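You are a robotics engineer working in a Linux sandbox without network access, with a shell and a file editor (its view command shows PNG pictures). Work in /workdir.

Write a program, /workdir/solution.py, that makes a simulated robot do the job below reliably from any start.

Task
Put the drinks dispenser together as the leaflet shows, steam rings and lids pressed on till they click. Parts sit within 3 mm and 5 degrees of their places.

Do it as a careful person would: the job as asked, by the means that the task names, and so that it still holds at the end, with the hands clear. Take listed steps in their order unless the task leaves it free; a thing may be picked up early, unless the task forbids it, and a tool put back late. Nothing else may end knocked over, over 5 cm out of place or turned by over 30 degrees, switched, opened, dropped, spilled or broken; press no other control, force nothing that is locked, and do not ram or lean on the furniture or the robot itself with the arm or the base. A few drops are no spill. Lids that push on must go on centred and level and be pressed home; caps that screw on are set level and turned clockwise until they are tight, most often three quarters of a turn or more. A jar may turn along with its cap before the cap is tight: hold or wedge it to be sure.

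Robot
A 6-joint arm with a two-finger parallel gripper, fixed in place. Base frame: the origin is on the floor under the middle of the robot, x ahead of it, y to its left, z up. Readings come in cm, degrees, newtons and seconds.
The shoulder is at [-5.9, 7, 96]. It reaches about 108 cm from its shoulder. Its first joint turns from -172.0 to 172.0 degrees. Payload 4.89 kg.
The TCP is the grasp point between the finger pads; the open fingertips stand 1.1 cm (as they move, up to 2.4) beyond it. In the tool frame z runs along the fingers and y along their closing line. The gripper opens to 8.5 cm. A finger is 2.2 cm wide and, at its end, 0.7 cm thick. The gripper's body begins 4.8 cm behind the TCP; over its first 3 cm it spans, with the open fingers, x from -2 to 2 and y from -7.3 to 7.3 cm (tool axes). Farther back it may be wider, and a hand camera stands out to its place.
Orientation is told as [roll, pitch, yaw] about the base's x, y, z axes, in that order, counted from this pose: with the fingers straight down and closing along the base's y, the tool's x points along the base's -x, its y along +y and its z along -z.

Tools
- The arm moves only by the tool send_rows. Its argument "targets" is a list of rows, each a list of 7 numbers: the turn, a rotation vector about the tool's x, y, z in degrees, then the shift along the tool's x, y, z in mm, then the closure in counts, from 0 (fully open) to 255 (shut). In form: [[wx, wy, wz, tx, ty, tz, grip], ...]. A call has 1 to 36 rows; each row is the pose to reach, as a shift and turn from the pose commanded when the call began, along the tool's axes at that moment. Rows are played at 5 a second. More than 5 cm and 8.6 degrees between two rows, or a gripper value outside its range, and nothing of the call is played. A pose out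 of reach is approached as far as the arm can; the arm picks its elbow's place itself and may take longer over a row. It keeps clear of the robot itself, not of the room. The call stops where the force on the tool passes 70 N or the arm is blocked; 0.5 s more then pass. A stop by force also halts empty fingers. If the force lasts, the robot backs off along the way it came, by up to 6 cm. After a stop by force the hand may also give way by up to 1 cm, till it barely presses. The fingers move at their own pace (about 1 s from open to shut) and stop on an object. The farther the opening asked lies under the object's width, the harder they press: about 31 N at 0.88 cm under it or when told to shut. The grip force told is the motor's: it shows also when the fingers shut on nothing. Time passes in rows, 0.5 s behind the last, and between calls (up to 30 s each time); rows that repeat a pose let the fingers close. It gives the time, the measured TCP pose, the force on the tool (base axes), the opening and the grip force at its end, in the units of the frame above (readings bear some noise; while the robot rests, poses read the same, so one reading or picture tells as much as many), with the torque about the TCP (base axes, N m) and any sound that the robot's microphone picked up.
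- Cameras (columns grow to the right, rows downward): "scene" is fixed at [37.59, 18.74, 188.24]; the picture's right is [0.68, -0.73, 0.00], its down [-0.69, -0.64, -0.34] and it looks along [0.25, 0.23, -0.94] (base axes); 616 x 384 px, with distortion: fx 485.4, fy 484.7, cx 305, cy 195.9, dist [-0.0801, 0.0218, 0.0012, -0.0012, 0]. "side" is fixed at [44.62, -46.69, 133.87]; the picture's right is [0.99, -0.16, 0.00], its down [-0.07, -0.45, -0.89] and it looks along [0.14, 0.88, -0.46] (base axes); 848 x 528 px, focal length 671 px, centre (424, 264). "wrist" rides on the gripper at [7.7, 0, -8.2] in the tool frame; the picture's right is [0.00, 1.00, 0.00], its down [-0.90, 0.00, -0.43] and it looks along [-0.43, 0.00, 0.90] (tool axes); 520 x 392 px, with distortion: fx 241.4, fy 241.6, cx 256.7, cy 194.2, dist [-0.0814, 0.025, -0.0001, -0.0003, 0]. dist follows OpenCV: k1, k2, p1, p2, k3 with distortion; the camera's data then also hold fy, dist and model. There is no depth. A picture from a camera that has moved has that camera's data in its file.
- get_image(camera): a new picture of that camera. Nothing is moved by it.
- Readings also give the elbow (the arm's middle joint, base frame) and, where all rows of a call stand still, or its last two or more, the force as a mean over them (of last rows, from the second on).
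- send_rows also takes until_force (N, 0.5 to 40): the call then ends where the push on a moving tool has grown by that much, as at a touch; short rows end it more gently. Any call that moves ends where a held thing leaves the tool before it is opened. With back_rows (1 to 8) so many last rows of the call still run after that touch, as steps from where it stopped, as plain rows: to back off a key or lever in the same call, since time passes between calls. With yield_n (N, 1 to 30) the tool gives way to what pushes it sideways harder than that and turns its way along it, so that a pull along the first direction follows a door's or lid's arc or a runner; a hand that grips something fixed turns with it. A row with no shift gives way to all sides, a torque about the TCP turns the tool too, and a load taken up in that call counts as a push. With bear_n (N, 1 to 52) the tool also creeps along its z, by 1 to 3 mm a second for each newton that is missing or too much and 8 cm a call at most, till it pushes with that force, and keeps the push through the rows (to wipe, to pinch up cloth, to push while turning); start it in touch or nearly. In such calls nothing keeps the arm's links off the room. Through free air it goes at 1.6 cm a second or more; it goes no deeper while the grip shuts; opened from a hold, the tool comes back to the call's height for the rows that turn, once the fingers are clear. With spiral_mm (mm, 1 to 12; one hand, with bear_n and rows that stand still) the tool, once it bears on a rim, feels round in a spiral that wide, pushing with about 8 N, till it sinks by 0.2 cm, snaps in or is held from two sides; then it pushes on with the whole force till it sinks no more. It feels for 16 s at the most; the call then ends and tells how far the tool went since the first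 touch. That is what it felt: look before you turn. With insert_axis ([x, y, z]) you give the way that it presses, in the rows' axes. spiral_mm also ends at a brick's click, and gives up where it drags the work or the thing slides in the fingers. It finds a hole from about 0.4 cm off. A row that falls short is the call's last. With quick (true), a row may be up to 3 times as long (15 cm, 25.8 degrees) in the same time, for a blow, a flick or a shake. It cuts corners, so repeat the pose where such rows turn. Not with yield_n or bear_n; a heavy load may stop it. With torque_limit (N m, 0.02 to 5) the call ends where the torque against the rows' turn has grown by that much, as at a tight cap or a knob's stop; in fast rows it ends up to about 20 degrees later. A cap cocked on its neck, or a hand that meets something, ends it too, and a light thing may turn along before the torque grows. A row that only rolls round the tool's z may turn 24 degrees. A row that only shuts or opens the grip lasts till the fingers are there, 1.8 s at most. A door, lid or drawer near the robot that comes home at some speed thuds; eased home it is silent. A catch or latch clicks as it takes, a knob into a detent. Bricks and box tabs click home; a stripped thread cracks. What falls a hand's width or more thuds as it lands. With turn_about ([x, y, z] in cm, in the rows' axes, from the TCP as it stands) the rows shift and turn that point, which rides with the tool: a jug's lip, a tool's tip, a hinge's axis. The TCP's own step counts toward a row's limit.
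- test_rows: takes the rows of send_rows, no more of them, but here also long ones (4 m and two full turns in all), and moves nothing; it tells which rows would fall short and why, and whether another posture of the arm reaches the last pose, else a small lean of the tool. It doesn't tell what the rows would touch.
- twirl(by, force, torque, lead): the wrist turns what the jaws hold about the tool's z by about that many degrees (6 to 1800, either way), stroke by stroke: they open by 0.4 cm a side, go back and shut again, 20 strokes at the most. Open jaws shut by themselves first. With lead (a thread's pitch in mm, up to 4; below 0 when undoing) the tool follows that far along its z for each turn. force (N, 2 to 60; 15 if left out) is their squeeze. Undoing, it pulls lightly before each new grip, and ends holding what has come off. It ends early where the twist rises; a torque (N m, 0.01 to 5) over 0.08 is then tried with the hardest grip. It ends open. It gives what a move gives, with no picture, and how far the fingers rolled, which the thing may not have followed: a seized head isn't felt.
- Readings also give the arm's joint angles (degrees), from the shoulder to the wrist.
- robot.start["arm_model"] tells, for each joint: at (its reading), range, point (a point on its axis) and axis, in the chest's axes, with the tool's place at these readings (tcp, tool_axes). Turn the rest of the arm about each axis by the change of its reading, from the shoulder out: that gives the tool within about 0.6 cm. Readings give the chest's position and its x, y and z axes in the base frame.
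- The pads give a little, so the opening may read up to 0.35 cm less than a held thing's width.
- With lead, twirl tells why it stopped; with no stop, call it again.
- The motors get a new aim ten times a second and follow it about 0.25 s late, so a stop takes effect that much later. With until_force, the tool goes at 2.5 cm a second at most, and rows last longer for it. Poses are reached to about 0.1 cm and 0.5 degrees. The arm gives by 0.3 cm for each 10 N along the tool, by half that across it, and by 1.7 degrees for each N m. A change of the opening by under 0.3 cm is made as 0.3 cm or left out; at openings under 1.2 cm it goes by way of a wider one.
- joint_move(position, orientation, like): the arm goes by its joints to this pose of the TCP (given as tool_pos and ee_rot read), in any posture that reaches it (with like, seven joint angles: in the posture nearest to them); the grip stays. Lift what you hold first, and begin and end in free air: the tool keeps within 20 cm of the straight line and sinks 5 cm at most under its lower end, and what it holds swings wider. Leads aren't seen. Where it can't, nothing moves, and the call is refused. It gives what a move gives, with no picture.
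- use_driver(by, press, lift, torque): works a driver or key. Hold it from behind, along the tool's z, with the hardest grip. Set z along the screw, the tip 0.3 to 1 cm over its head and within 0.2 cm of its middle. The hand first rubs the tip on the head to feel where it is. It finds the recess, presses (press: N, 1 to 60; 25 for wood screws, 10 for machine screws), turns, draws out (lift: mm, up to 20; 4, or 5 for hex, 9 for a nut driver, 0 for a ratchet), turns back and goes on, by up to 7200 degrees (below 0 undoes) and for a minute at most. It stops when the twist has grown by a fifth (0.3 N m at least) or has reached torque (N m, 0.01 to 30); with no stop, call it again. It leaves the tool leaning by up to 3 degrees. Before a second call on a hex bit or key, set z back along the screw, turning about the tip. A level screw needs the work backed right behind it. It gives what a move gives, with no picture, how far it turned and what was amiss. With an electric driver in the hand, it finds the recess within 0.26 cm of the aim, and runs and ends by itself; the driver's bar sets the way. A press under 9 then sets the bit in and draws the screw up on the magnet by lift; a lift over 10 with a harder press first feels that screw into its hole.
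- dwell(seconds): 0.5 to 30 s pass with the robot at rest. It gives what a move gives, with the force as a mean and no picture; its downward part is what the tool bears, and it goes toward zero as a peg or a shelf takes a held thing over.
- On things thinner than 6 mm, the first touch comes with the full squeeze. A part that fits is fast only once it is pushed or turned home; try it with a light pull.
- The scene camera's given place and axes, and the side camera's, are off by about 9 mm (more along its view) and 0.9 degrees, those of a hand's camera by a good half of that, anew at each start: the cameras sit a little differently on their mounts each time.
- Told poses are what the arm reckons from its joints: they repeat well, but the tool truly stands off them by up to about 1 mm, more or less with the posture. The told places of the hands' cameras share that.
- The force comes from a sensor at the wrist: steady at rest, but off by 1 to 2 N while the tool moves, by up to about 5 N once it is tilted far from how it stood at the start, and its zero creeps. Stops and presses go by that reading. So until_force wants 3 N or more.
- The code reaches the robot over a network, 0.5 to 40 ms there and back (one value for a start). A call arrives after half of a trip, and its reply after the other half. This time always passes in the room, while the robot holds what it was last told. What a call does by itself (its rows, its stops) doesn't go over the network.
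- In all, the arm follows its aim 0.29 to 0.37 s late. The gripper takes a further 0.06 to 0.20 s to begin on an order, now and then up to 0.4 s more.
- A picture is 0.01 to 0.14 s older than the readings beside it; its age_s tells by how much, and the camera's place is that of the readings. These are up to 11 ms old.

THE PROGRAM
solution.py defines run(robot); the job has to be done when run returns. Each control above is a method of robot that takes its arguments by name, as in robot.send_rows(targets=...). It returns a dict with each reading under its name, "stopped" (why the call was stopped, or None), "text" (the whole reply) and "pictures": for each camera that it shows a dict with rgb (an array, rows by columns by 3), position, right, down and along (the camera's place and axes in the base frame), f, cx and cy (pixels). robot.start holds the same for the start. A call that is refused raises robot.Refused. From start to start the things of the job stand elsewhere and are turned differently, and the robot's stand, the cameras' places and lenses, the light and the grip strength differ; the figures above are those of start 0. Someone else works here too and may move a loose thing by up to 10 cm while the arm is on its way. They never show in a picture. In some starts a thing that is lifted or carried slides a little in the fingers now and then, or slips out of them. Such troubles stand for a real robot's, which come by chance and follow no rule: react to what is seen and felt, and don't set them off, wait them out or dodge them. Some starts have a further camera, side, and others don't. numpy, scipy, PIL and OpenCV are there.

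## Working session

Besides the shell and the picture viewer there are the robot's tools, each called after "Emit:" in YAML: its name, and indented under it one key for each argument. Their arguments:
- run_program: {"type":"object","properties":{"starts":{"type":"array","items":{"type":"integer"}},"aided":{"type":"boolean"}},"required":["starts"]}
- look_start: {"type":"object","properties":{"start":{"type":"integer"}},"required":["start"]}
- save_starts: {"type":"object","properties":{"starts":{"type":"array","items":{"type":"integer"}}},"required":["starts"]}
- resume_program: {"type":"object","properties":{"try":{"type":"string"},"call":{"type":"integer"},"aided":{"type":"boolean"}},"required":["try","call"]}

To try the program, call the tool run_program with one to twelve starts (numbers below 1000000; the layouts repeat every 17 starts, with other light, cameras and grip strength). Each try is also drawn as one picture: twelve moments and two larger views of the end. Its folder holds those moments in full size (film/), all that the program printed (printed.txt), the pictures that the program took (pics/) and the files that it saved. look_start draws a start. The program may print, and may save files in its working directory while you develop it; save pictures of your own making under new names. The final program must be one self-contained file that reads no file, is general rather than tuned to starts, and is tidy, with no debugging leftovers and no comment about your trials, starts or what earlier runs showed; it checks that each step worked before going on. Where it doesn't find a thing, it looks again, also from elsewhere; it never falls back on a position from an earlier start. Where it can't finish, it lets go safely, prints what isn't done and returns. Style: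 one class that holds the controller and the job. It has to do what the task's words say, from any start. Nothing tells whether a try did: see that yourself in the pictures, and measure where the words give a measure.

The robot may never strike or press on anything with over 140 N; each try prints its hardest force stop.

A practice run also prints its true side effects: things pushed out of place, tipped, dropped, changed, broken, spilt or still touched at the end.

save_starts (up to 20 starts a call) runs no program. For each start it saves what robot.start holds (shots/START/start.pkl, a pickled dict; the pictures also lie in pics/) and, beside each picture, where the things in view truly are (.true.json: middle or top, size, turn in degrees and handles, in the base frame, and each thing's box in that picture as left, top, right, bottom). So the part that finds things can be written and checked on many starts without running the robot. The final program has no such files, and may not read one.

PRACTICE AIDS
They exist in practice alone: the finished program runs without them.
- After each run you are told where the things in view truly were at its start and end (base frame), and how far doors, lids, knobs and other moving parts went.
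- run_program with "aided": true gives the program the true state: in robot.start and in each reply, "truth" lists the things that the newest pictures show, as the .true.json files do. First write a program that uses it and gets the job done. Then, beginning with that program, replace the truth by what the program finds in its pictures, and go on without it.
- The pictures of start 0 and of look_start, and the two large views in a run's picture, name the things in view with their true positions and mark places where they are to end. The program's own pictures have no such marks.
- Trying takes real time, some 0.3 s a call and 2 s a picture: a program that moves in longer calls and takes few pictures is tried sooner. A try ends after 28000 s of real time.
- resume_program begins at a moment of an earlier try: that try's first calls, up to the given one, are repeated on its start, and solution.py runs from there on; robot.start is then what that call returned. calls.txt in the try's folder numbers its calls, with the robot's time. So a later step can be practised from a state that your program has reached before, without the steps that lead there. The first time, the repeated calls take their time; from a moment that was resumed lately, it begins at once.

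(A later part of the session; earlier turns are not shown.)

```bash
cd /workdir && sed -n 1,420p src/e_job.py
```

```text
# ---------------------------------------------------------------- the controller and the job

SQUEEZE = 0.9
TOUCH, PRESSES = 5, (28, 38)
PERCHES = (SHELF_Z, TOP_Z + 0.3, FLOOR_Z + 1.5, TOP_Z + 3, TOP_Z + 7)
PROUD = 0.2
RUBS = [(x, 0, 0) for x in (0, 0, 0.15, 0.3, 0.3, 0.15, 0, -0.15, -0.3, -0.3, -0.15, 0)]
WANTED = ([(CANISTER, colour, 1) for colour in FLAVOURS[::-1]] + [(LID, colour, 1) for colour in FLAVOURS[::-1]]
          + [(RING, "blue", 3), (NOZZLE, "red", 3), (PAN, "grey", 1), (GRID, "grey", 1), (FUNNEL, "white", 3),
             (STIRRER, "white", 3)])


def paced(path):
    """The rows for a fine path: as long as rows may be, easing in and out."""
    far, swing = gaps(path)
    travel = np.concatenate([[0], np.cumsum(np.maximum(far / 4.6, swing / 7.8))])
    ramp = np.arange(1, int(travel[-1] + 3.6))
    speeds = np.minimum(1, 0.4 * np.minimum(ramp, ramp[::-1]))
    stops = np.interp(np.cumsum(speeds) / speeds.sum() * travel[-1], travel, np.arange(len(path)))
    return [blend(path[i], path[i + 1], [stop - i])[0] for stop in stops for i in [min(int(stop), len(path) - 2)]]


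class Assembler:
    """Drives the arm, keeps a model of the table up to date and works through the leaflet.

    A step that goes amiss raises RuntimeError; the hand is then freed and the step is begun again.
    """

    def __init__(self, robot):
        self.robot = robot
        shoulder = np.add(robot.start["chest position"], robot.start["arm_model"]["point"][0])
        self.room = SimpleNamespace(shoulder=shoulder, table=SimpleNamespace(level=-np.inf), body=None, fixed=[], loose=[])
        self.correction, self.gains, self.blur = np.eye(4), None, None
        self.opening, self.held, self.fallen, self.flavours = FULL_OPENING, None, None, FLAVOURS
        self.seated, self.barred, self.clicked = [], [], False
        self.note(robot.start)
        self.aim = self.pose

    @property
    def things(self):
        return self.room.fixed + self.room.loose

    def covers(self, *left_out):
        """The things that may hide others."""
        return [thing for thing in without(self.things, *left_out) if thing.shape is not BOARD]

    # ------------------------------------------------------------ moving

    def note(self, reply):
        turned = Rotation.from_euler("xyz", reply["ee_rot"], degrees=True).as_matrix()
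        self.reply, self.pose, self.width = reply, frame(turned @ FINGERS_DOWN, reply["tool_pos"]), reply["gripper_width"]
        self.clicked |= any(row.startswith("heard") and ("snap" in row or "click" in row) for row in reply["text"].split("\n"))

    def play(self, poses, **options):
        """Sends tool poses as rows. Tells whether all of them were played."""
        closure, played = float(np.clip(255 * (1 - self.opening / FULL_OPENING), 0, 255)), True
        while played and len(poses):
            steps = untwist(inverse(self.aim) @ np.array(poses[:36]))
            count = 1 + int(np.cumprod(np.degrees(norm(np.diff(steps[:, 3:], axis=0))) < 8.5).sum())
            rows = [[*np.degrees(step[3:]).tolist(), *(10 * step[:3]).tolist(), closure] for step in steps[:count]]
            self.note(self.robot.send_rows(targets=rows, **options))
            played = not (self.reply["stopped"] or "out of reach" in self.reply["text"] or "bear_n" in options)
            self.aim, poses = poses[count - 1] if played else self.pose, poses[count:]
            if self.held and (self.width < self.opening + 0.3 or "left the tool" in self.reply["text"]):
                part = self.fallen = self.held
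                self.held, part.pose, part.flat, part.match = None, self.pose @ part.in_hand, False, 0
                raise RuntimeError("the part slipped out")
        return played

    def set_opening(self, opening):
        opening = min(opening, FULL_OPENING)
        if opening != self.opening:
            self.opening = opening
            self.play([self.aim] * 2)

    def steady(self):
        """Takes out what is left between the arm's aim and its pose."""
        far, swing = gaps(np.array([self.pose, self.aim]))
        if far[0] > 0.05 or swing[0] > 0.25:
            target, self.aim = self.aim, self.pose
            self.play([target] * 2)

    def slide(self, *poses, step=1.2):
        """Goes straight through the poses."""
        return self.play(line(self.aim, *poses, step=step)[1:])

    def feel(self, *poses, step=0.45, force=TOUCH):
        """Goes straight through the poses and stops at a touch. Gives how far short of the last one it ended."""
        self.play(line(self.aim, *poses, step=step)[1:], until_force=force)
        return norm(poses[-1][:3, 3] - self.pose[:3, 3])

    def travel(self, target, opening=None):
        """Goes by a free way to a pose in free air, and arrives with this opening."""
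        if opening is not None:
            self.set_opening(min(opening, self.opening))
        load = moved(self.held.in_hand, some(self.held.shape.rim, 150)) if self.held else ()
        legs = route(self.room, self.aim, target, self.width, without(self.things, self.held), load)
        if legs is None:
            raise RuntimeError("no free way")
        rows = [self.aim, *(pose for leg in legs for pose in paced(leg)), target, target]
        played = self.play(rows[1:])
        if played and norm(self.pose[:3, 3] - target[:3, 3]) > 0.5:
            self.steady()
        if not played or norm(self.pose[:3, 3] - target[:3, 3]) > 0.5:
            passed = np.argmin([norm(pose[:3, 3] - self.pose[:3, 3]) for pose in rows])
            self.slide(*rows[max(passed - 3, 0):max(passed, 1)][::-1])
            raise RuntimeError("stopped on the way")
        if opening is not None:
            self.set_opening(opening)

    # ------------------------------------------------------------ looking

    def picture(self):
        return self.robot.get_image(camera="wrist")["pictures"]["wrist"], self.width

    def develop(self, pictures):
        views = [make_view(picture, width, self.correction) for picture, width in pictures]
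        if self.gains is None:
            self.gains, self.blur = white_balance(views), excess_blur(views)
        for view in views:
            classify(view, self.gains)
            sharpen(view, self.blur)
        return views

    def snap(self):
        return self.develop([self.picture()])

    def pictures_from(self, poses):
        pictures = []
        for pose in poses:
            with suppress(RuntimeError, self.robot.Refused):
                self.travel(pose, None if self.held else FULL_OPENING)
                pictures.append(self.picture())
        return pictures

    def pictures_of(self, place, away, count):
        return self.pictures_from(viewpoints(self.room, self.aim, place, away, count, self.things))

    def watched_place(self):
        """Where the scene camera looks, a little under the shoulder's height."""
        scene = self.robot.start["pictures"]["scene"]
        eye, along = np.array(scene["position"]), np.array(scene["along"])
        return eye + along * (self.room.shoulder[2] - 20 - eye[2]) / along[2]

    def survey(self, turn_number):
        """Pictures from two arcs over the table; each turn takes them from other places."""
        ahead = self.watched_place() - self.room.shoulder
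        yaws = np.degrees(np.arctan2(ahead[1], ahead[0])) + np.linspace(-40, 40, 6) * (1, 1.2, 0.8)[turn_number % 3]
        poses = np.array([shift(self.room.shoulder + 11 * Z) @ turn(Z, yaw) @ shift(reach * X) @ turn(Z, roll) @ frame(FINGERS_DOWN)
                          for reach, arc in ((62, yaws), (82, yaws[::-1])) for yaw in arc
                          for roll in [(0, 70, -70)[turn_number % 3]]])
        return self.pictures_from(poses[reachable(posture(poses, self.room.shoulder))])

    def search_table(self, shape, colour, views, count, level=None):
        table = self.room.table
        return search(shape, colour, views, self.covers(), table, table.low, table.high, count, level)

    def map_table(self, body, views):
        """Notes the body, the table, and the leaflet on its stand."""
        room = self.room
        room.body, room.fixed, room.table = body, [body], find_table(views, body)
        room.fixed += self.search_table(LEAFLET, "paper", views, 1, room.table.level + 0.5)

    def find_dispenser(self):
        """Finds the body from above, and sets the hand's camera right on it from close by. Gives all views, or none."""
        pictures, centre = [], self.watched_place()
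        for turn_number in range(3):
            pictures += self.survey(turn_number)
            views = self.develop(pictures)
            body = find_body(views, centre - (65, 65, 0), centre + (65, 65, 25))
            if body and judge(calibrate(body, views, self.correction)[0], views, []).match > SURE:
                body.colour = "dark grey"
                self.map_table(body, self.develop(pictures))
                close = self.pictures_of(body.pose[:3, 3] + 13 * Z, 26, 7)
                if len(close) > 2:
                    for views in map(self.develop, (close, close + pictures, close + pictures)):
                        fitted, self.correction = calibrate(body, views, self.correction)
                        body.pose = fitted.pose
                    return views
        return []

    def take_stock(self):
        """Finds the body and then all else. Tells whether the body is there."""
        room, views = self.room, self.find_dispenser()
        if not views:
            return False
        body = room.body
        self.map_table(body, views)
        room.table.boards = find_boards(views, self.covers(), room.table)
        for turn_number in (1, 2, 3):
            for shape, colour, count in WANTED:
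                count -= len(self.loose_parts(shape, colour))
                room.loose += self.search_table(shape, colour, views, count) if count else []
            sure = [part for part in room.loose if part.match > CONFIRMED]
            if turn_number == 3 or len(sure) == sum(count for _, _, count in WANTED):
                break
            room.loose = sure
            views += self.develop(self.survey(turn_number))
        room.fixed += room.table.boards + find_holders(views, room.table.boards, self.covers())
        patches = moved(body.pose, np.array([lattice((x - 1, SEAT_Y - 1, TOP_Z), (x + 1, SEAT_Y + 1, TOP_Z), 1) for x in LANES]))
        shares = {colour: votes(views, patches, colour, []).mean(1) for colour in FLAVOURS}
        self.flavours = max(permutations(FLAVOURS), key=lambda order: sum(shares[c][i] for i, c in enumerate(order)))
        return True

    def loose_parts(self, shape, colour):
        return [part for part in self.room.loose if part.shape is shape and part.colour == colour]

    def refit(self, thing, views):
        """The thing as it shows in the views, near where it was thought to be."""
        others = self.covers(thing) + [put(board, shift(-0.25 * Z) @ board.pose) for board in self.room.table.boards]

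        def fitted(*spread):
            return better(*(judge(fit(thing, views, others, springs(spread), reaches), views, others)
                            for reaches in ((2, 2, 1.5, 1.5), (8, 6, 4, 3, 2, 1.5, 1.5))), margin=0.02)

        if len(views) == 1:
            return fitted(1, 1, 0.005, 0.03, 0.03, 10) if thing.flat else fitted(0.3, 0.3, 0.08, 3, 3, 8)
        seen = [fitted(1, 1, 0.005, 0.03, 0.03, 10)] if thing.flat else []
        if not seen or seen[0].match < SURE + 0.1:
            seen.append(settle(fitted(1, 1, 0.5, 8, 8, 15), views, others, self.room.table))
        return better(seen[0], seen[-1], margin=0.03)

    def place_body(self, pose):
        change = pose @ inverse(self.room.body.pose)
        self.room.body.pose = pose
        for part in self.seated:
            part.pose = change @ part.pose

    def refit_body(self, views):
        """Brings the body, and what is seated on it, up to date. Gives it as seen, judged by what shows best of it."""
        group = [self.room.body] + [part for part in self.seated if part.shape in (CANISTER, LID)]
        others = self.covers(*group)

        def fitted(spread, reaches):
            things = fit_together(group, views, others, springs(spread), reaches)
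            return put(max((judge(t, views, others + without(things, t)) for t in things), key=lambda t: t.evidence), things[0].pose)

        seen = fitted((0.1, 0.1, 0.03, 0.03, 0.03, 0.3), (4, 3, 2, 1.5, 1.5))
        if seen.match < SURE:
            seen = better(seen, fitted((2, 2, 0.03, 0.03, 0.03, 6), (20, 14, 10, 7, 5, 3, 2, 1.5, 1.5)))
        seen.found = seen.match > CONFIRMED or seen.evidence > 4
        if seen.found:
            self.place_body(seen.pose)
        return seen

    def locate_body(self, count=2):
        """Looks at the body from a safe distance. If it isn't there, searches round its place for it or for a canister on it.

        Gives the views in which it was found.
        """
        body, place, views = self.room.body, middle(self.room.body), []
        self.place_body(stood(body.pose, self.room.table.level))
        for away, more in ((32, count), (42, 5)):
            views += self.develop(self.pictures_of(place + 5 * Z, away, more))
            if views and self.refit_body(views).found:
                return views
        if not views:
            return views
        found = [find_body(views, place + (-30, -30, 5), place + (30, 30, 10))]
        found += [put(seen, seen.pose @ inverse(part.step.home)) for part in self.seated if part.shape is CANISTER
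                  for seen in search(CANISTER, part.colour, views, [], self.room.table, place[:2] - 30, place[:2] + 30, 1, lowest(part))]
        best = max(filter(None, found), key=lambda thing: thing.match, default=None)
        if best and best.match > CONFIRMED:
            self.place_body(stood(best.pose, self.room.table.level))
        return views if self.refit_body(views).found else []

    def adopt(self, thing, seen):
        thing.pose, thing.flat, thing.match = seen.pose, seen.flat, seen.match

    def hunt(self, shape, colour, views, things, low, high):
        """Such parts as may lie between two corners on the table, or else may have fallen onto the body."""
        table, around = self.room.table, moved(self.room.body.pose, corners(BODY.bounds))[:, :2]
        found = search(shape, colour, views, things, table, low, high, 1)
        for height in PERCHES:
            if all(thing.match < SURE for thing in found):
                perched = search(shape, colour, views, things, table, around.min(0), around.max(0), 1, table.level + height)
                found += [thing for thing in perched if thing.match > CONFIRMED or shape in (PAN, GRID)]
        return found

    def follow_neighbours(self, part, views):
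        """Brings the loose things round the part up to date; one that has left its place is sought nearby."""
        for other in without(self.room.loose, part):
            place = middle(other)
            if norm(place - middle(part)) > part.shape.radius + other.shape.radius + 10:
                continue
            seen = judge(put(other, other.pose), views, self.covers(other), 3)
            if len(views) > 1 or seen.evidence < 0:
                seen = self.refit(other, views)
                if seen.evidence < -0.5:
                    other.match = 0
                    seen = max([seen] + search(other.shape, other.colour, views, self.covers(other), self.room.table,
                                               place[:2] - 13, place[:2] + 13, 1), key=lambda t: t.match)
                if seen.match > SURE:
                    self.adopt(other, seen)

    def locate(self, part, least=CONFIRMED - 0.06):
        """Brings the part and its neighbours up to date; where it isn't found, looks farther afield."""
        room, place = self.room, middle(part)
        views = self.develop(self.pictures_of(place, 17 + 0.8 * part.shape.radius, 2))
        self.follow_neighbours(part, views)
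        seen, others = self.refit(part, views) if views else judge(part, [], []), self.covers(part)
        level = support(room.table, place[None])[0] if lowest(part) < room.table.level + 1.8 else lowest(part)
        if seen.match < SURE + 0.08 or part.shape in (GRID, RING):
            seen = max(seen, recognise(part.shape, part.colour, views, others, room.table, place, level), key=lambda t: t.evidence)
        if seen.match < CONFIRMED:
            views += self.develop(self.pictures_of(place, 30, 4))
            if not views:
                raise RuntimeError("no sight of the part")
            seen = max(seen, self.refit(part, views), key=lambda t: t.match)
        if seen.match < CONFIRMED:
            found = self.hunt(part.shape, part.colour, views, others, place[:2] - 20, place[:2] + 20)
            seen = better(seen, max(found, key=lambda t: t.match, default=seen))
        if part.shape in (PAN, GRID) and FAINT < seen.match < SURE + 0.08:
            seen = shake(seen, views, others, room.table)
        if seen.match < least:
            room.loose = without(room.loose, part)
            raise RuntimeError("part not found")
        self.adopt(part, seen)

    def confirm(self, part):
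        """Takes a close look at the part, unless it is small and surely stands upright, and another if it has moved."""
        if part.match < SURE or not part.flat or tilt(part) > 3 or part.shape in (PAN, GRID):
            place = middle(part)
            self.locate(part)
            if norm(middle(part) - place) > 3:
                self.locate(part)

    def find_fallen(self):
        """Looks where a loose part that has slipped out has come to lie."""
        part, self.fallen = self.fallen, None
        if any(part is other for other in self.room.loose):
            while lowest(part) > self.room.table.level + 1 and not overlap(part, self.covers(part)):
                part.pose = shift(-0.3 * Z) @ part.pose
            self.locate(part)

    # ------------------------------------------------------------ handling

    def grasp(self, part, move):
        """Closes the fingers on the part, after a last look at it."""
        self.travel(backing(part.pose @ move.grip)[-1], move.width + PICK_PLAY)
        self.steady()
        views = self.snap()
        if part is self.room.body:
            self.refit_body(views)
        else:
            seen = judge(self.refit(part, views), views, self.covers(part), by_colour=False)
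            least, part.match = np.clip(0.7 * part.match, FAINT, LIKELY), 0
            if seen.match < least or norm(middle(seen) - middle(part)) > 0.6:
                self.barred.append(part.pose @ move.grip)
                raise RuntimeError("the part isn't where it was")
            self.follow_neighbours(part, views)
            if len(in_the_way(self.room, rising(part.pose), move.grip, self.width - 0.3,
                              without(self.room.loose, part))) > len(move.blockers):
                raise RuntimeError("something has come in the way")
            part.pose = seen.pose
        way = backing(part.pose @ move.grip)
        if self.feel(way[-1] @ shift(0, 0, 0.5), way[0]) < 0.25:
            self.steady()
            self.set_opening(max(move.width - SQUEEZE, 0))
            if -0.45 < self.width - move.width < 0.3:
                self.held, self.clicked = part, False
                part.in_hand, part.taken = inverse(move.grip), way[0]
                return
        self.barred.append(way[0])
        self.let_go(move.width + PICK_PLAY)
        raise RuntimeError("no hold on the part")

    def let_go(self, opening):
        """Opens the fingers and draws the hand back."""
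        if self.held:
            self.held.pose, self.held = self.pose @ self.held.in_hand, None
        self.set_opening(opening)
        self.play([*line(self.aim, back := backing(self.aim)[-1], step=1.2)[1:], back])

    def sight_hold(self):
        """Measures in one picture how the held part sits in the fingers and where the body is. Gives that view."""
        self.steady()
        part, views, axes = self.held, self.snap(), self.pose[:3, :3]
        part.pose = self.pose @ part.in_hand

        def fitted(start, spread, reaches):
            return judge(fit(put(part, start), views, [], springs(spread, axes), reaches), views, [], by_colour=False)

        seen = fitted(part.pose, (0.08, 0.03, 0.04, 0.2, 0.4, 0.3), (4, 3, 2, 1.5, 1.5))
        if seen.match < SURE + 0.1:
            pivot = self.pose @ shift(0, 0, fingertip(self.width) - 0.6)
            starts = [shift(-drop * Z) @ pivot @ turn(Y, swing) @ inverse(pivot) @ part.pose
                      for drop in (0, 0.5, 1.3, 2.2) for swing in (0, -11, 11, -24, 24)]
            slid = max((fitted(start, (0.5, 0.03, 0.5, 0.3, 8, 0.5), (14, 10, 7, 5, 3, 2, 1.5, 1.5)) for start in starts),
                       key=lambda thing: thing.match)
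            seen = better(seen, slid) if slid.match > CONFIRMED else seen
        if seen.match > LIKELY:
            part.pose, part.in_hand = seen.pose, inverse(self.pose) @ seen.pose
        if self.refit_body(views).evidence < -2:
            raise RuntimeError("the body isn't where it was")
        return views

    def can_follow(self, way):
        """Whether the hand can go along these tool poses, with what it holds, and touch nothing."""
        poses = np.concatenate([line(*way, step=1.0), backing(way[-1])])
        return (np.isfinite(awkwardness(self.room, poses).max())
                and clearance(self.room, poses, self.width, without(self.things, self.held)).min() > -0.1)

    def set_down(self, way):
        """Lowers the held part by touch along tool poses, and lets it go."""
        if self.feel(way[-2]) < 0.3:
            self.feel(shift(-0.12 * Z) @ way[-1], step=0.15)
        self.let_go(self.width + PICK_PLAY)

    def park(self, way):
        """Sets the held part down at the end of its way."""
        part = self.held
        self.travel(way[0] @ inverse(part.in_hand))
        self.sight_hold()
        if not self.can_follow(way @ inverse(part.in_hand)):
            raise RuntimeError("the part has turned in the fingers")
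        self.set_down(way @ inverse(part.in_hand))
        part.pose, part.flat = way[-1], True
```

```bash
cd /workdir && sed -n 420,740p src/e_job.py
```

```text
        part.pose, part.flat = way[-1], True

    def insert(self, step, move):
        """Leads the held part home, unless it has slid too far into the fingers for that. Tells whether it got there."""
        part, body = self.held, self.room.body
        self.travel(body.pose @ step.way[0] @ move.spin @ inverse(part.in_hand))
        for _ in range(3):
            views = self.sight_hold()
            way = body.pose @ self.seat_offset(step, views) @ step.way @ move.spin @ inverse(part.in_hand)
            deeper = middle(put(part, move.grip @ part.in_hand))[2] - part.shape.middle[2]
            if not self.can_follow(way) or step.press and deeper > 0.3:
                break
            if self.lead_in(step, way) or step.press and self.clicked:
                return True
            self.slide(shift(max(way[1, 2, 3] - self.aim[2, 3], 0) * Z) @ self.aim, step=0.6)
            self.feel(way[0])
        return False

    def base_of(self, step):
        """The seated part that takes the part of this step, if any."""
        return next((part for part in self.seated if part.shape is BASES.get(step.shape.name)
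                     and norm(part.step.home[:2, 3] - step.home[:2, 3]) < 1), None)

    def seat_offset(self, step, views):
        """How the seated part that takes this one has used its play, in the body's frame."""
        base = self.base_of(step)
        if base is None:
            return np.eye(4)
        others = self.covers(base)
        seen = fit(base, views, others, springs((0.08, 0.08, 0.02, 0.1, 0.1, 1)), (4, 3, 2, 1.5, 1.5))
        if judge(seen, views, others).match > LIKELY:
            base.pose = seen.pose
        off = inverse(self.room.body.pose) @ base.pose
        return shift(*off[:2, 3], 0) @ turn(Z, 0 if base.shape.round else heading(off)) @ shift(*-step.home[:2, 3], 0)

    def lead_in(self, step, way):
        """Follows the tool's way by touch, feels round where the part catches, and presses those parts that click."""
        if self.feel(way[0], way[1]) > 0.3:
            return False
        self.steady()
        if step.shape is PAN:
            return self.slide_in(way)
        short = self.feel(shift(-0.1 * Z) @ way[-1], step=0.25 if step.shape is STIRRER else 0.15)
        slack = 0.45 if step.press or step.shape is GRID else 0.25
        if short < slack or step.shape is GRID:
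            return short < slack
        self.play([self.aim] * 5, bear_n=8, spiral_mm=3, insert_axis=(-Z @ self.pose[:3, :3]).tolist())
        self.play([self.aim] * 3, bear_n=1)
        return self.feel(shift(*self.pose[:2, 3] - way[-1][:2, 3], -0.1) @ way[-1], step=0.15) < slack

    def slide_in(self, way):
        """Lowers the pan between its rails, slides it up to the back of the bay and eases it off that."""
        across, ahead = self.room.body.pose[:3, :2].T
        for aside in (0, 0.17, -0.17, 0.34, -0.34):
            above, down, home = shift(aside * across) @ way[1:]
            if self.feel(above, down, step=0.15) < 0.25:
                short = self.feel(home, shift(0.5 * ahead) @ home, step=0.1)
                self.slide(shift(-0.12 * ahead) @ self.aim)
                return short < 0.7
            self.slide(above)
        return False

    def press_on(self, part):
        """Presses on the part's top with both fingertips, harder if need be. Tells whether it has clicked."""
        tool, opening = self.pushing_pose(part, shift(0.6 * Z) @ part.pose[None].repeat(2, 0))
        touch, above = part.pose @ tool, shift(0.6 * Z) @ part.pose @ tool
        self.travel(backing(above)[-2], opening)
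        self.steady()
        for force in PRESSES:
            if self.feel(above) < 0.3:
                self.feel(shift(-2.2 * Z) @ touch, step=0.15, force=force)
                self.slide(above, step=0.6)
            if self.clicked:
                break
        self.slide(backing(above)[-1])
        return self.clicked

    def pushing_pose(self, part, way):
        """The handiest tool pose, in the part's frame, and the opening for pushing it along a way."""
        pushes = part.shape.pushes
        costs = grip_costs(self.room, pushes, way, 0, self.room.fixed, without(self.room.loose, part))
        if costs.min() > 20:
            raise RuntimeError("no room to push the part")
        costs += angle_between((way[-1] @ pushes.grips)[..., :3, 0], self.aim[:3, 0]) / 60
        kind, spin = np.unravel_index(costs.argmin(), costs.shape)
        return pushes.grips[kind, spin], pushes.widths[kind]

    def push_grid(self, grid, step):
        """Slides the grid back along the pan with the fingertips, steering it so that its ribs drop in.

        Then feels its height, and works it to and fro where it stands proud.
        """
        body = self.room.body
        way = np.array([body.pose @ step.home, shift(-1.2 * body.pose[:3, 1]) @ body.pose @ step.way[-1] @ shift(0, 0, -0.5)])
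        tool, opening = self.pushing_pose(grid, way)
        self.travel(backing(way[1] @ tool)[-2], opening)
        self.steady()
        views = self.snap()
        self.refit_body(views)
        home = body.pose @ self.seat_offset(step, views) @ step.home
        seen = self.refit(grid, views)
        x, y, _ = (inverse(home) @ (seen if seen.match > CONFIRMED else grid).pose)[:3, 3]
        start, *pushes, above, down = home @ frame(place=[(x, y - 1, 0), (x, y, 0), (0, 0.4 * y, 0.15), (0, 0.35, 0.3),
                                                          (0, 0.1, 1), (0, 0.4, 1), (0, 0.4, -0.4)]) @ tool
        grid.match = 0
        if self.feel(start) < 0.3:
            if self.feel(*pushes[:-1], step=0.15) < 0.6:
                self.slide(pushes[-1], above, step=0.3)
                self.feel(down, step=0.1)
                if (inverse(self.pose) @ home @ shift(0, -2.8, 0.92))[2, 3] - fingertip(opening) > PROUD:
                    self.play(frame(place=np.array(RUBS) @ home[:3, :3].T) @ self.aim, bear_n=4,
                              insert_axis=(-Z @ self.aim[:3, :3]).tolist())
                self.slide(above, step=0.3)
                start = above
            else:
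                self.slide(start)
            grid.pose = frame(grid.pose[:3, :3], home[:3, 3])
        self.slide(backing(start)[-1])

    def fetch(self, part, way=None):
        """Picks the part up for its way, after putting aside what blocks that. Gives the move that it was taken for."""
        for _ in range(5):
            move = choose_move(self.room, part, way, self.barred)
            if move is None:
                break
            if way is None or not move.blockers:
                self.grasp(part, move)
                self.slide(shift(4 * Z) @ self.aim, step=0.8)
                return move
            self.put_aside(move.blockers[0])
        part.match = 0
        raise RuntimeError("no grip on the part")

    def put_aside(self, part):
        self.confirm(part)
        self.park(self.fetch(part).way)

    def set_aside(self, part):
        """Sets the held part down as it sits in the fingers: on a free place if there is one, else where it was taken."""
        single = SimpleNamespace(grips=(part.shape.spins @ inverse(part.in_hand))[None], widths=np.array([self.width]))
        others = without(self.things, part)
        places = parking_places(self.room, part.shape, others, part.shape.rests)
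        costs = np.array([grip_costs(self.room, single, rising(place), PICK_PLAY, others, [])[0] for place in places])
        way = rising(part.taken)
        if np.isfinite(costs.min(initial=np.inf)):
            place, spin = np.unravel_index(costs.argmin(), costs.shape)
            way = rising(places[place] @ single.grips[0, spin])
        self.travel(way[0])
        self.set_down(way)

    def free_hand(self):
        """Sets aside whatever is held. If it has clicked on or can't be taken anywhere, lets it go where it comes to rest."""
        part = self.held
        if part and not self.clicked:
            with suppress(RuntimeError, self.robot.Refused):
                self.set_aside(part)
        if self.held:
            self.feel(shift((self.room.table.level - self.aim[2, 3]) * Z) @ self.aim)
            self.let_go(self.width + RELEASE_PLAY)
        if part:
            part.flat = False

    # ------------------------------------------------------------ the job

    def bring_body_in_reach(self, steps, lift):
        """Moves the body, just clear of the table or on it, where the arm couldn't work on it as it stands."""
        body = self.room.body
        move = body_move(self.room, steps)
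        if move is None:
            return True
        for blocker in move.blockers:
            self.put_aside(blocker)
        self.grasp(body, move)
        start, end = np.array([body.pose, move.way[-1]]) @ move.grip
        self.slide(shift(lift * Z) @ start, step=0.2)
        self.slide(shift(lift * Z) @ end, step=0.5)
        self.slide(end, step=0.15)
        self.let_go(move.width + PICK_PLAY)
        self.locate_body()
        return False

    def next_part(self, step):
        """The part that is to go in next, checked by sight: one that has been begun with, else the nearest.

        If none is known, searches the whole table and follows up the best find, even a faint one.
        """
        room, known, found = self.room, self.loose_parts(step.shape, step.colour), []
        if known:
            home = (room.body.pose @ step.home)[:3, 3]
            part = min(known, key=lambda part: norm(middle(part) - home) - 100 * (part.step is step))
            self.confirm(part)
            return part
        for turn_number in range(3):
            if all(part.match < CONFIRMED for part in found):
                found += self.hunt(step.shape, step.colour, self.develop(self.survey(turn_number)), self.covers(),
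                                   room.table.low, room.table.high)
        if not found:
            raise LookupError("the part is nowhere to be seen")
        part = max(found, key=lambda part: part.match)
        room.loose.append(part)
        self.locate(part, FAINT)
        return part

    def is_home(self, part, step):
        """Whether the part sits in its place, or, if it is to be pressed on, lies ready for that."""
        off = inverse(self.room.body.pose @ step.home) @ part.pose
        swing = angle_between(off[:3, 2], Z)
        if not part.shape.round:
            swing = max(swing, angle_between(off[:3, 0], part.shape.spins[:, :3, 0]).min())
        apart = moved(off, part.shape.middle[None])[0] - part.shape.middle
        apart[2] -= np.clip(apart[2], 0, 0.25 * step.press)
        return norm(apart) < 0.28 and swing < 4

    def lies_on_pan(self, grid, step):
        off = inverse(self.room.body.pose @ step.home) @ grid.pose
        return grid.shape is GRID and abs(off[0, 0]) > 0.98 and (abs(off[:3, 3] - (0, -2, 0.3)) < (1, 2.5, 0.8)).all()

    def check_seat(self, part, step):
        """Looks where the part has come to lie, and from more sides if that isn't plainly its place."""
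        views = self.snap()
        for more in (0, 3):
            views += self.develop(self.pictures_of(middle(part), 22, more)) if more else []
            self.refit_body(views)
            seen = self.refit(part, views)
            if seen.match > LIKELY and self.is_home(seen, step):
                return self.adopt(part, seen)
        self.locate(part)

    def work_on(self, step):
        """One move toward the end of a step."""
        self.free_hand()
        room, part = self.room, self.next_part(step)
        part.step = step
        if not self.is_home(part, step):
            part.clicked = False
            if not self.lies_on_pan(part, step):
                move = self.fetch(part, room.body.pose @ step.way)
                if not move.final:
                    return self.park(move.way)
                if not self.insert(step, move):
                    raise RuntimeError("the part didn't go in")
                self.let_go(move.width + RELEASE_PLAY)
                part.flat = False
                if step.shape is not GRID:
                    part.pose = room.body.pose @ step.home @ move.spin
            if step.shape is GRID:
                self.push_grid(part, step)
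            self.check_seat(part, step)
        if step.press and self.is_home(part, step):
            part.clicked |= self.press_on(part)
            self.clicked = False
            if not part.clicked:
                self.locate(part)
        if self.is_home(part, step):
            room.loose, room.fixed, self.seated = without(room.loose, part), room.fixed + [part], self.seated + [part]

    def look_over(self):
        """Looks at the whole dispenser, from the top down. Parts that have left their places count as loose again."""
        room, views = self.room, self.locate_body(4 if self.seated else 2)
        for part in self.seated[::-1] if views else ():
            if not any(self.base_of(other.step) is part for other in self.seated):
                part.flat = False
                here, there = (judge(t, views, self.covers(part), 3) for t in (put(part, part.pose), self.refit(part, views)))
                if here.evidence < -0.6 or there.match > max(SURE, here.match + 0.15) and norm(middle(there) - middle(here)) > 0.5:
                    part.match = 0
                    room.loose, room.fixed, self.seated = room.loose + [part], without(room.fixed, part), without(self.seated, part)

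    def open_steps(self, steps):
        return [step for step in steps if not any(part.step is step for part in self.seated)]

    def advance(self, steps):
        """Works on the first open step, or looks the work over if there is none. Tells whether all is done."""
        if self.open_steps(steps):
            self.work_on(self.open_steps(steps)[0])
            return False
        self.look_over()
        return not self.open_steps(steps)

    def persist(self, work, tries):
        """Repeats the work until it is done, or until so many tries have seated no further part."""
        most, left = len(self.seated), tries
        while left:
            try:
                if work():
                    return
            except (RuntimeError, self.robot.Refused):
                for remedy in [self.locate_body] * bool(self.held) + [self.free_hand, self.look_over, self.find_fallen]:
                    with suppress(RuntimeError, self.robot.Refused):
                        remedy()
            except LookupError:
                return
            most, left = max(most, len(self.seated)), tries if len(self.seated) > most else left - 1

    def assemble(self):
        """Does the job. Gives the names of what isn't done."""
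        if not self.take_stock():
            return ["everything, as the dispenser's body wasn't found"]
        steps = leaflet_steps(self.flavours)
        for lift in (1.1, 0):
            self.persist(partial(self.bring_body_in_reach, steps, lift), 4)
        self.persist(partial(self.advance, steps), 16)
        return ([f"{step.colour} {step.shape.name}" for step in self.open_steps(steps)]
                + [f"the click of a {part.shape.name}" for part in self.seated if part.step.press and not part.clicked])

    def finish(self):
        """Leaves the hand empty, open and well above the work."""
        with suppress(RuntimeError, self.robot.Refused):
            self.free_hand()
        with suppress(RuntimeError, self.robot.Refused):
            q = posture(self.pose, self.room.shoulder)
            self.travel(arm_frames(np.array([q[0], 50, 38, 0, np.pi / 2, q[5]]), self.room.shoulder)[0], FULL_OPENING)


def run(robot):
    assembler = Assembler(robot)
    left = assembler.assemble()
    assembler.finish()
    print("Not done: " + ", ".join(left) if left else "The dispenser is assembled.")
```

```bash
cd /workdir && cat src/d_planning.py
```

```text
# ---------------------------------------------------------------- the leaflet's steps

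def lane_steps(shape, colours, y, z, depth, drop=0.0, press=False):
    """Three steps that lower a part into each lane: it enters this deep, and may be let drop the last bit."""
    return [Step(shape, colour, frame(place=[(x, y, z + depth + 2.5), (x, y, z + depth + 0.35), (x, y, z + drop)]),
                 shift(x, y, z), press) for x, colour in zip(LANES, colours)]


def leaflet_steps(flavours):
    """The steps in order. A way and a home are poses of the part in the body's frame."""
    bay = shift(0, BAY_Y, FLOOR_Z)
    return ([Step(PAN, "grey", bay @ frame(place=[(0, -7, 2.2), (0, -1, 1.4), (0, -1, 0.05), (0, 0, 0.05)]), bay, False),
             Step(GRID, "grey", bay @ frame(place=[(0, -9.5, 2.6), (0, -3, 2.3), (0, -3, 1.4)]), bay @ shift(0, 0, 0.9), False)]
            + lane_steps(NOZZLE, ["red"] * 3, HOLE_Y, SHELF_Z - 2.2, 2.2, drop=0.6)
            + lane_steps(FUNNEL, ["white"] * 3, HOLE_Y, SHELF_Z, 1.0)
            + lane_steps(RING, ["blue"] * 3, HOLE_Y, SHELF_Z + 2.8, 0.6, press=True)
            + lane_steps(CANISTER, flavours, SEAT_Y, TOP_Z, 0.8)
            + lane_steps(STIRRER, ["white"] * 3, SEAT_Y, TOP_Z + 0.3, 6.3, drop=0.5)
            + lane_steps(LID, flavours, SEAT_Y, TOP_Z + 6, 0.6, press=True))


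Step = namedtuple("Step", "shape colour way home press")
STAGES = {PAN.name: shift(0, SEAT_Y, RAIL_Z) @ turn(Z, (0, 180)), GRID.name: frame(place=[(7.5 * s, -6, SHELF_Z) for s in SIDES])}
BASES = {GRID.name: PAN, FUNNEL.name: NOZZLE, RING.name: FUNNEL, STIRRER.name: CANISTER, LID.name: CANISTER}


# ---------------------------------------------------------------- grips

PICK_PLAY, RELEASE_PLAY = 1.1, 0.7
BACK_OFF = 6.0
ROOMY = 2.5
WORKABLE = 5.5
ANY_TILT, SOME_TILT = range(-135, 136, 15), (0, 10, -10, 20, -20, 32, -32, 45, -45)


def give_grips(shape, spins, *kinds):
    """Notes the shape's grips: tool poses in its frame, by kind and by the spins that leave the shape the same.

    A kind is a width, frames whose y is the closing line, heights of the pads' lowest corner in those frames,
    tilts about the closing line, and a cost.
    """
    grips = []
    for width, seats, lows, tilts, cost in kinds:
        balls = hand_balls(width + 0.2)
        for seat, low, lean in product(seats, lows, tilts):
            aside, a = 0.55 * np.clip(lean / 35, -1, 1), np.radians(lean)
            height = low + 0.45 * max(np.cos(a), 0) + (1.1 - abs(aside)) * abs(np.sin(a))
            pose = seat @ shift(height * Z) @ turn(Y, lean) @ frame(FINGERS_DOWN) @ shift(aside, 0, 0.45 - fingertip(width))
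            swept = moved(pose @ frame(place=np.outer((0, -1, -2, -4), Z)), balls[:, :3])
            if (distance(shape, swept.reshape(-1, 3)).reshape(4, -1) - balls[:, 3]).min() > 0.03:
                grips.append((pose, width, cost + 0.5 * lows.index(low) + abs(lean) / 90))
    poses, shape.widths, shape.costs = map(np.array, zip(*grips))
    shape.spins = turn(Z, np.arange(spins) * 360 / spins)
    shape.grips = shape.spins @ poses[:, None]


def seats(headings, *places):
    return [shift(x, y, 0) @ turn(Z, yaw) for x, y in places or [(0, 0)] for yaw in headings]


def by_its_ends(length):
    return length, [shift(x, 0, length / 2) @ turn(X, 90) for x in (0, 0.5, -0.5)], (-0.45, -0.15), (0,), 2


give_grips(BODY, 1, (6.36, seats((90, 270), (0, SEAT_Y - 1.5)), (TOP_Z + 0.1,), SOME_TILT[:7], 0))
give_grips(PAN, 1, (3.5, seats((90, 270), (0, -5.9), (0, -5.0)), (0.2,), SOME_TILT, 0),
           (4.65, seats((0, 180), (0, -4.85)), (0.45,), SOME_TILT, 2),
           (5.6, seats((0, 180), (4, 0), (-4, 0), (7, 0), (-7, 0)), (0.2,), range(-60, 61, 20), 3))
give_grips(GRID, 2, (5.6, seats([0], (6.8, 0), (7.8, 0)), (-0.55,), (52, 57, 62), 0),
           (5.6, seats([0], (0, 0), (3, 0), (-3, 0)), (0.2,), SOME_TILT, 0.5))
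give_grips(NOZZLE, 24, (2.8, seats([0]), (2.3, 1.9, 1.2), ANY_TILT, 0), (1.7, seats([0]), (0.3, -0.4, -1), ANY_TILT, 1),
           by_its_ends(3.2))
give_grips(FUNNEL, 24, (5.2, seats([0]), (2.0, 2.4), ANY_TILT, 0), (3.6, seats([0]), (-0.3, -1), ANY_TILT, 1), by_its_ends(3.4))
give_grips(RING, 24, (5.2, seats([0]), (0.65, 0.3), ANY_TILT, 0), by_its_ends(1.4))
give_grips(CANISTER, 1, (5.4, seats((90, 270), (0, 0), (0, 2), (0, -2)), (4.6, 5.2, 3.0), ANY_TILT, 0),
           (7.2, seats((0, 180)), (4.0, 5.0), ANY_TILT, 0.9))
give_grips(STIRRER, 24, (1.4, seats([0]), (4.2, 4.6, 3.4), ANY_TILT, 0), (3.8, seats([0]), (0.1,), ANY_TILT, 1.5))
give_grips(LID, 2, (1.0, seats([90]), (1.55,), SOME_TILT, 0), (3.5, seats([0]), (1.55,), SOME_TILT, 0.3),
           (5.4, seats([90]), (0.65,), ANY_TILT, 0.6), (7.2, seats([0]), (0.65,), ANY_TILT, 0.9))


def top_pushes(shape, *kinds):
    """Tool poses with the parted fingertips' lower edges on top of a ring or lid. A kind is an opening and a heading."""
    pushes = [(opening, shift(0, 0, 1.37) @ shape.spins @ turn(Z, yaw) @ turn(Y, lean) @ frame(FINGERS_DOWN)
               @ shift(1.1 * np.sign(lean), 0, -fingertip(opening))) for opening, yaw in kinds for lean in SOME_TILT]
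    widths, grips = map(np.array, zip(*pushes))
    return SimpleNamespace(widths=widths, grips=grips)


RING.pushes = top_pushes(RING, (3.8, 0))
LID.pushes = top_pushes(LID, (3.4, 90), (5.4, 0))

# The parted fingertips' leading corners on the grid's front slat.
GRID.pushes = SimpleNamespace(widths=np.full(4, 7.0), grips=np.array(
    [[shift(0, -2.8, 1.0) @ turn(X, lean) @ turn(Z, 90 * side) @ frame(FINGERS_DOWN) @ shift(1.1 * side, 0, -fingertip(7))
      for side in SIDES] for lean in (12, 20, 30, 40)]))


# ---------------------------------------------------------------- free space

def free_space(room, points, radii, things):
    """For each set of balls, its least gap from the table and the things; what is roomy isn't measured closely."""
    gap = points[..., 2] - radii - room.table.level
    radii = np.broadcast_to(radii, gap.shape)
    low, high = points.reshape(-1, 3).min(0, initial=np.inf), points.reshape(-1, 3).max(0, initial=-np.inf)
    for thing in things:
        centre, reach = middle(thing), thing.shape.radius + ROOMY
        if gap.size and norm(centre - centre.clip(low, high)) < reach + radii.max():
            near = norm(points - centre) < reach + radii
            local, size = moved(inverse(thing.pose), points[near]), radii[near]
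            found = box_distance(thing.shape.bounds[None], local)[:, 0] - size
            close = found < ROOMY
            found[close] = distance(thing.shape, local[close]) - size[close]
            gap[near] = np.minimum(gap[near], found)
    return gap.min(-1, initial=ROOMY)


def clearance(room, poses, opening, things, load=()):
    """For each tool pose, the least gap that hand, arm and load (points in the tool frame) leave."""
    balls = np.concatenate([hand_balls(opening), np.pad(np.reshape(load, (-1, 3)), ((0, 0), (0, 1)))])
    _, *joints = arm_frames(posture(poses, room.shoulder), room.shoulder)
    links = [a + share * (b - a) for a, b, count in zip(joints, joints[1:], (8, 3, 3)) for share in np.linspace(0, 1, count)]
    return np.minimum(free_space(room, moved(poses, balls[:, :3]), balls[:, 3], things),
                      free_space(room, np.stack(links, 1), 5.5, things))


def awkwardness(room, poses):
    """A cost for each tool pose: infinite out of reach, and rising with lean, stretch and roll."""
    q, lean = posture(poses, room.shoulder), angle_between(poses[..., :3, 2], -Z)
    cost = ((lean / 35) ** 2 + np.interp(stretch(q), (76, 80, FULL_STRETCH), (0, 1, 4))
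            + np.interp(np.degrees(abs(q[..., 5])), (138, 160, 170), (0, 0.8, 5)))
    return np.where(reachable(q) & (lean < 66), cost, np.inf)


def backing(pose):
    """The hand's poses as it draws back from a grip."""
    return np.stack([pose @ shift(0, 0, -back) for back in (0, 1, 2.5, BACK_OFF)])


def rising(pose):
    """The way straight down to a pose."""
    return frame(place=np.outer((4, 2, 0.8, 0), Z)) @ pose


def grip_costs(room, shape, way, play, fixed, loose):
    """The cost of each grip for leading a thing along a way of poses, with the hand coming or going at the last.

    Fixed things in the way rule a grip out. Loose ones make it dear, as they have to be put aside first.
    """
    held = line(*way, step=1.5)[:, None, None] @ shape.grips
    free = backing(held[-1])
    cost = np.max([awkwardness(room, poses) for poses in (held[0], held[-1], free[-1])], 0)
    for things, price in ((fixed, np.inf), (loose, 20)):
        gap = np.full(cost.shape, ROOMY)
        for width in np.unique(shape.widths):
            for poses, opening in [(p, min(width + play, FULL_OPENING)) for p in free] + [(p, width) for p in held[::-1]]:
                left = np.isfinite(cost) & (gap > 0.05) & (shape.widths == width)[:, None]
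                if left.any():
                    gap[left] = np.minimum(gap[left], clearance(room, poses[left], opening, things))
        cost = cost + np.where(gap > 0.05, 2 * np.maximum(0.7 - gap, 0) + 0.2 * (ROOMY - gap), price)
    return cost


def in_the_way(room, way, grip, opening, things, shape=None):
    """The things that the hand, or the shape that it leads, would touch along a way."""
    poses = line(*way, step=1.0)
    hand = np.concatenate([poses @ grip, backing(way[-1] @ grip)])
    swept = moved(poses, shape.rim[::3] + 0.5 * Z).reshape(1, -1, 3) if shape else np.zeros((1, 0, 3))
    floor = clearance(room, hand, opening, []).min()
    return [thing for thing in things if clearance(room, hand, opening, [thing]).min() < min(0.05, floor)
            or distance(thing.shape, moved(inverse(thing.pose), swept[0])).min(initial=np.inf) < 0.8]


# ---------------------------------------------------------------- moves

def parking_places(room, shape, things, rests):
    """Poses at rest on free places that are easy to reach. The long parts go on the empty body."""
    if shape.name in STAGES:
        return [room.body.pose @ place for place in STAGES[shape.name] for _ in rests]
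    spots = lattice((*room.table.low, 0), (*room.table.high, 0), 2)
    spots = spots[(inset(room.table, spots) > 6) & (norm(spots[:, :2] - room.shoulder[:2]) < 95)]
    spots[:, 2] = support(room.table, spots)
    gap = inset(room.table, spots) - 2
    if any(thing.shape in (PAN, GRID) for thing in room.loose):
        gap = np.minimum(gap, box_distance(block(22, (-20, 0), 9)[None], moved(inverse(room.body.pose), spots))[:, 0] + 3)
    for thing in things:
        above = moved(inverse(thing.pose), spots + np.multiply.outer((0.5, 8, 16, 24), Z)[:, None])
        if thing.shape is BOARD:
            gap = np.minimum(gap, abs((abs(above[0, :, :2]) - BOARD.bounds[1, :2]).max(1)) + 1.5)
        else:
            gap = np.minimum(gap, box_distance(thing.shape.bounds[None], above)[..., 0].min(0) - 2 * (thing is room.body))
    merit = np.minimum(gap, 8) - 0.25 * np.maximum(abs(norm(spots[:, :2] - room.shoulder[:2]) - 66) - 10, 0)
    merit[gap < 4.5] = -np.inf
    places, upright = [], [thing for thing in things if thing.shape is not BOARD]
    for _ in range(3):
        if not np.isfinite(merit.max(initial=-np.inf)):
            break
        spot = spots[merit.argmax()]
        merit[norm(spots - spot) < 10] = -np.inf
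        for rest in rests:
            for yaw in [0] if shape.round and abs(rest[2, 2]) > 0.99 else range(0, 360, 45):
                pose = turn(Z, yaw) @ rest @ shift(-shape.middle * (1, shape is not CANISTER, 1))
                pose = shift(spot - moved(pose, shape.rim)[:, 2].min() * Z) @ pose
                rim = moved(pose, shape.rim)
                foot = rim[rim[:, 2] < spot[2] + 1.2]
                if ((support(room.table, spot + 1.2 * (foot - spot)) == spot[2]).all()
                        and overlap(SimpleNamespace(shape=shape, pose=pose), upright, 1.2) == 0):
                    places.append(pose)
    return places


def choose_move(room, part, way=None, barred=()):
    """The next move that brings the part nearer to the end of its way: straight there, or to a parking place.

    Without a way the part is just put aside. Grips near the barred tool poses are shunned.
    """
    shape, fixed, loose = part.shape, without(room.fixed, part), without(room.loose, part)
    start = grip_costs(room, shape, rising(part.pose), PICK_PLAY, fixed, loose) + shape.costs[:, None]
    for pose in barred:
        apart = untwist((inverse(pose) @ part.pose @ shape.grips).reshape(-1, 4, 4)).reshape(*start.shape, 6)
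        start[(norm(apart[..., :3]) < 1.5) & (norm(apart[..., 3:]) < 0.4)] += 4
    ways = [way]
    costs = [np.full(start.shape, np.inf) if way is None else grip_costs(room, shape, way, RELEASE_PLAY, fixed, loose)]
    totals = np.array([(start.min(1) + costs[0].min(1)).min()])
    for rests in (shape.rests[:1], shape.rests[1:]):
        if totals.min() > 9 and np.isfinite(start.min()):
            for place in parking_places(room, shape, fixed + loose, rests):
                ways.append(rising(place))
                costs.append(grip_costs(room, shape, ways[-1], PICK_PLAY, fixed + loose, []))
            best = np.array(costs).min(2)
            hops = (best[:, None] + best + shape.costs).min(2) + 5
            ahead = np.concatenate([[0], hops[1:, 0]])
            totals = (start.min(1) + best).min(1) + (0 if way is None else np.minimum(ahead, (hops + ahead).min(1)))
            if np.isfinite(totals.min()):
                break
    if not np.isfinite(totals.min()):
        return None
    goal = totals.argmin()
    kind = (start.min(1) + costs[goal].min(1)).argmin()
    rolls = [posture(pose @ shape.grips[kind], room.shoulder)[:, 5] for pose in (part.pose, ways[goal][-1])]
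    pairs = start[kind][:, None] + costs[goal][kind] + 0.1 * abs(rolls[0][:, None] - rolls[1])
    if shape is STIRRER and goal == 0:
        pairs += 3 * (np.subtract.outer(np.arange(24), np.arange(24)) % 6 > 0)
    first, last = np.unravel_index(pairs.argmin(), pairs.shape)
    grip, width, spin = shape.grips[kind, first], shape.widths[kind], shape.spins[last] @ inverse(shape.spins[first])
    blockers = (in_the_way(room, rising(part.pose), grip, width + PICK_PLAY, loose)
                + in_the_way(room, ways[goal] @ spin, grip, width + RELEASE_PLAY, loose, shape))
    return SimpleNamespace(grip=grip, width=width, spin=spin, way=ways[goal] @ spin, final=goal == 0, blockers=blockers,
                           cost=totals.min())


def working_cost(room, pose, steps):
    """How hard the hardest of the steps would be with the body at this pose."""
    fixed, worst = without(room.fixed, room.body) + [put(room.body, pose)], 0
    for step in steps:
        way = pose @ np.concatenate([[shift(0, 0, max(18 - step.way[0, 2, 3], 0)) @ step.way[0]], step.way])
        costs = grip_costs(room, step.shape, way, RELEASE_PLAY, fixed, []).min(1)
        if step.shape is GRID:
            staged = [grip_costs(room, GRID, rising(place), PICK_PLAY, fixed, []).min(1) for place in pose @ STAGES[GRID.name]]
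            costs = np.maximum(costs, np.min(staged, 0))
        worst = max(worst, costs.min())
        if worst == np.inf:
            break
    return worst


def can_slide(room, pose):
    """Whether the body can slide to this pose past all fixed things, and stays well on the table."""
    swept = moved(line(room.body.pose, pose, step=2), along_box(block(12, 8.3, (0.7, 0.7)), 1)[:, 0])
    if inset(room.table, swept[-1]).min() < 3:
        return False
    gap = np.min([distance(thing.shape, moved(inverse(thing.pose), swept.reshape(-1, 3))).reshape(len(swept), -1).min(1)
                  for thing in without(room.fixed, room.body)] + [np.full(len(swept), ROOMY)], 0)
    return gap.min() > min(0.6, gap[0] - 0.1)


def body_move(room, steps):
    """A move that brings the body to where the arm can work on it, a short one if that will do.

    Gives None if there is no need or no way.
    """
    body, fixed = room.body, without(room.fixed, room.body)
    hardest = [steps[i] for i in (0, 1, 11, 13)]
    least, move = working_cost(room, body.pose, hardest) - 1, None
    for span, yaws in ((3, range(-24, 25, 8)), (27, range(-135, 136, 15))):
        moves = np.array([(*place, yaw) for place in lattice((-span, -span, 0), (span, span, 0), 3) for yaw in yaws])
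        poses = frame(place=moves[:, :3]) @ body.pose @ turn(Z, moves[:, 3])
        reach = norm(moved(poses, np.array([(0, -13, 0), (0, 4, 0)]))[..., :2] - room.shoulder[:2])
        brink = np.maximum(8 - inset(room.table, moved(poses, corners(BODY.bounds))).min(1), 0)
        order = np.argsort(np.maximum(abs(reach - 66) - 10, 0).sum(1) + 2 * brink + 0.2 * norm(moves * (1, 1, 1, 0.2)))
        for pose in islice(filter(partial(can_slide, room), poses[order]), 60):
            if least < WORKABLE:
                return move
            way, cost = np.array([body.pose, pose]), working_cost(room, pose, hardest)
            if cost < least:
                costs = np.maximum(*(grip_costs(room, BODY, w, PICK_PLAY, fixed, []) for w in (way, way[::-1])))
                costs += BODY.costs[:, None] + awkwardness(room, line(*way)[:, None, None] @ BODY.grips).max(0)
                if np.isfinite(costs.min()):
                    least, grip = cost, BODY.grips[costs.argmin(), 0]
                    move = SimpleNamespace(grip=grip, width=BODY.widths[0], way=way,
                                           blockers=in_the_way(room, way, grip, FULL_OPENING, room.loose, BODY))
    return move


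def route(room, start, end, opening, things, load=()):
    """The legs of a free way between two tool poses, as low as it may be, or None."""
    best, best_margin = None, -np.inf
    cruise = room.table.level + 12 if norm(end[:2, 3] - start[:2, 3]) > 6 else -np.inf
    for (leave, come), draw_in, rise in product(((0, 0), (5, 0), (0, 5), (5, 5)), (0, 14, -2), (0, 4, 8, 13, 18, 24, 31, 39)):
        poses = np.array([start, start @ shift(0, 0, -leave), end @ shift(0, 0, -come), end])
        ends = posture(poses, room.shoulder)
        vias, heights = ends[1:3].copy(), poses[1:3, 2, 3]
        vias[:, 2] += np.maximum(max(heights.min(), cruise) + rise - heights, 0)
        limit = np.sqrt(np.maximum(stretch(ends[[0, 3]]).clip(79 - min(draw_in, 0)) ** 2 - vias[:, 2] ** 2, 0))
        vias[:, 1] = np.minimum(np.maximum(vias[:, 1] - draw_in, np.minimum(vias[:, 1], 30)), limit)
        stops = np.concatenate([ends[:2], vias, ends[2:]])
        if stretch(stops[1:]).max() > max(FULL_STRETCH + 0.2, stretch(stops[0]) + 0.01):
            continue
        legs = [arm_frames(np.linspace(a, b, 100), room.shoulder)[0] for a, b in zip(stops, stops[1:]) if norm(a - b) > 1e-6]
        if not legs:
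            return []
        path = np.concatenate(legs)
        travel = np.concatenate([[0], np.cumsum(np.dot((1, 0.15), gaps(path)))])
        kept = np.searchsorted(travel, np.linspace(0, travel[-1], int(travel[-1] / 1.2) + 2)).clip(0, len(path) - 1)
        gap, travel = clearance(room, path[kept], opening, things, load), travel[kept]
        needed = np.minimum(gap[0] + 0.15 * travel, gap[-1] + 0.15 * (travel[-1] - travel)).clip(None, ROOMY) - 0.3
        margin = (gap - needed).min()
        if margin >= 0:
            return legs
        if margin > best_margin and gap.min() > min(0.6, gap[0], gap[-1]) - 0.08:
            best, best_margin = legs, margin
    return best


def viewpoints(room, start, place, away, count, things):
    """Free tool poses that look at the place from sides as different as may be, in a handy order."""
    azimuth, elevation = np.array(list(product(range(0, 360, 20), (82, 68, 54, 42)))).T
    level, up = bearing(azimuth), np.radians(elevation)[:, None]
    rays = np.cos(up) * level + np.sin(up) * Z
    ahead = -np.cos(up - 0.2) * level - np.sin(up - 0.2) * Z
    right = np.cross(Z, -level)
    poses = frame(np.stack([right, np.cross(ahead, right), ahead], -1), place + away * rays) @ inverse(CAMERA_MOUNT)
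    cost = 0.3 * awkwardness(room, poses)
    cost[clearance(room, poses, FULL_OPENING, things) < 2] = np.inf
    around = place + lattice((-1.5, -1.5, 0), (1.5, 1.5, 0), 1.5)
    tall = [thing for thing in things if thing.shape in (BODY, LEAFLET, CANISTER) and norm(middle(thing) - place) > 3]
    for i in np.flatnonzero(np.isfinite(cost)):
        cost[i] += 4 * hidden(SimpleNamespace(pose=poses[i] @ CAMERA_MOUNT), around, tall).mean()
    rolls, roll, chosen = posture(poses, room.shoulder)[:, 5], posture(start, room.shoulder)[5], []
    apart = np.full(len(poses), 90.0)
    while len(chosen) < count and np.isfinite(cost.min()):
        chosen.append(np.argmin(cost + np.maximum(45 - apart, 0) / 12 + abs(rolls - roll) / count))
        cost[chosen[-1]], apart = np.inf, np.minimum(apart, angle_between(rays, rays[chosen[-1]]))
    chosen.sort(key=lambda i: rolls[i])
    return poses[chosen[::-1] if chosen and abs(rolls[chosen[-1]] - roll) < abs(rolls[chosen[0]] - roll) else chosen]
```

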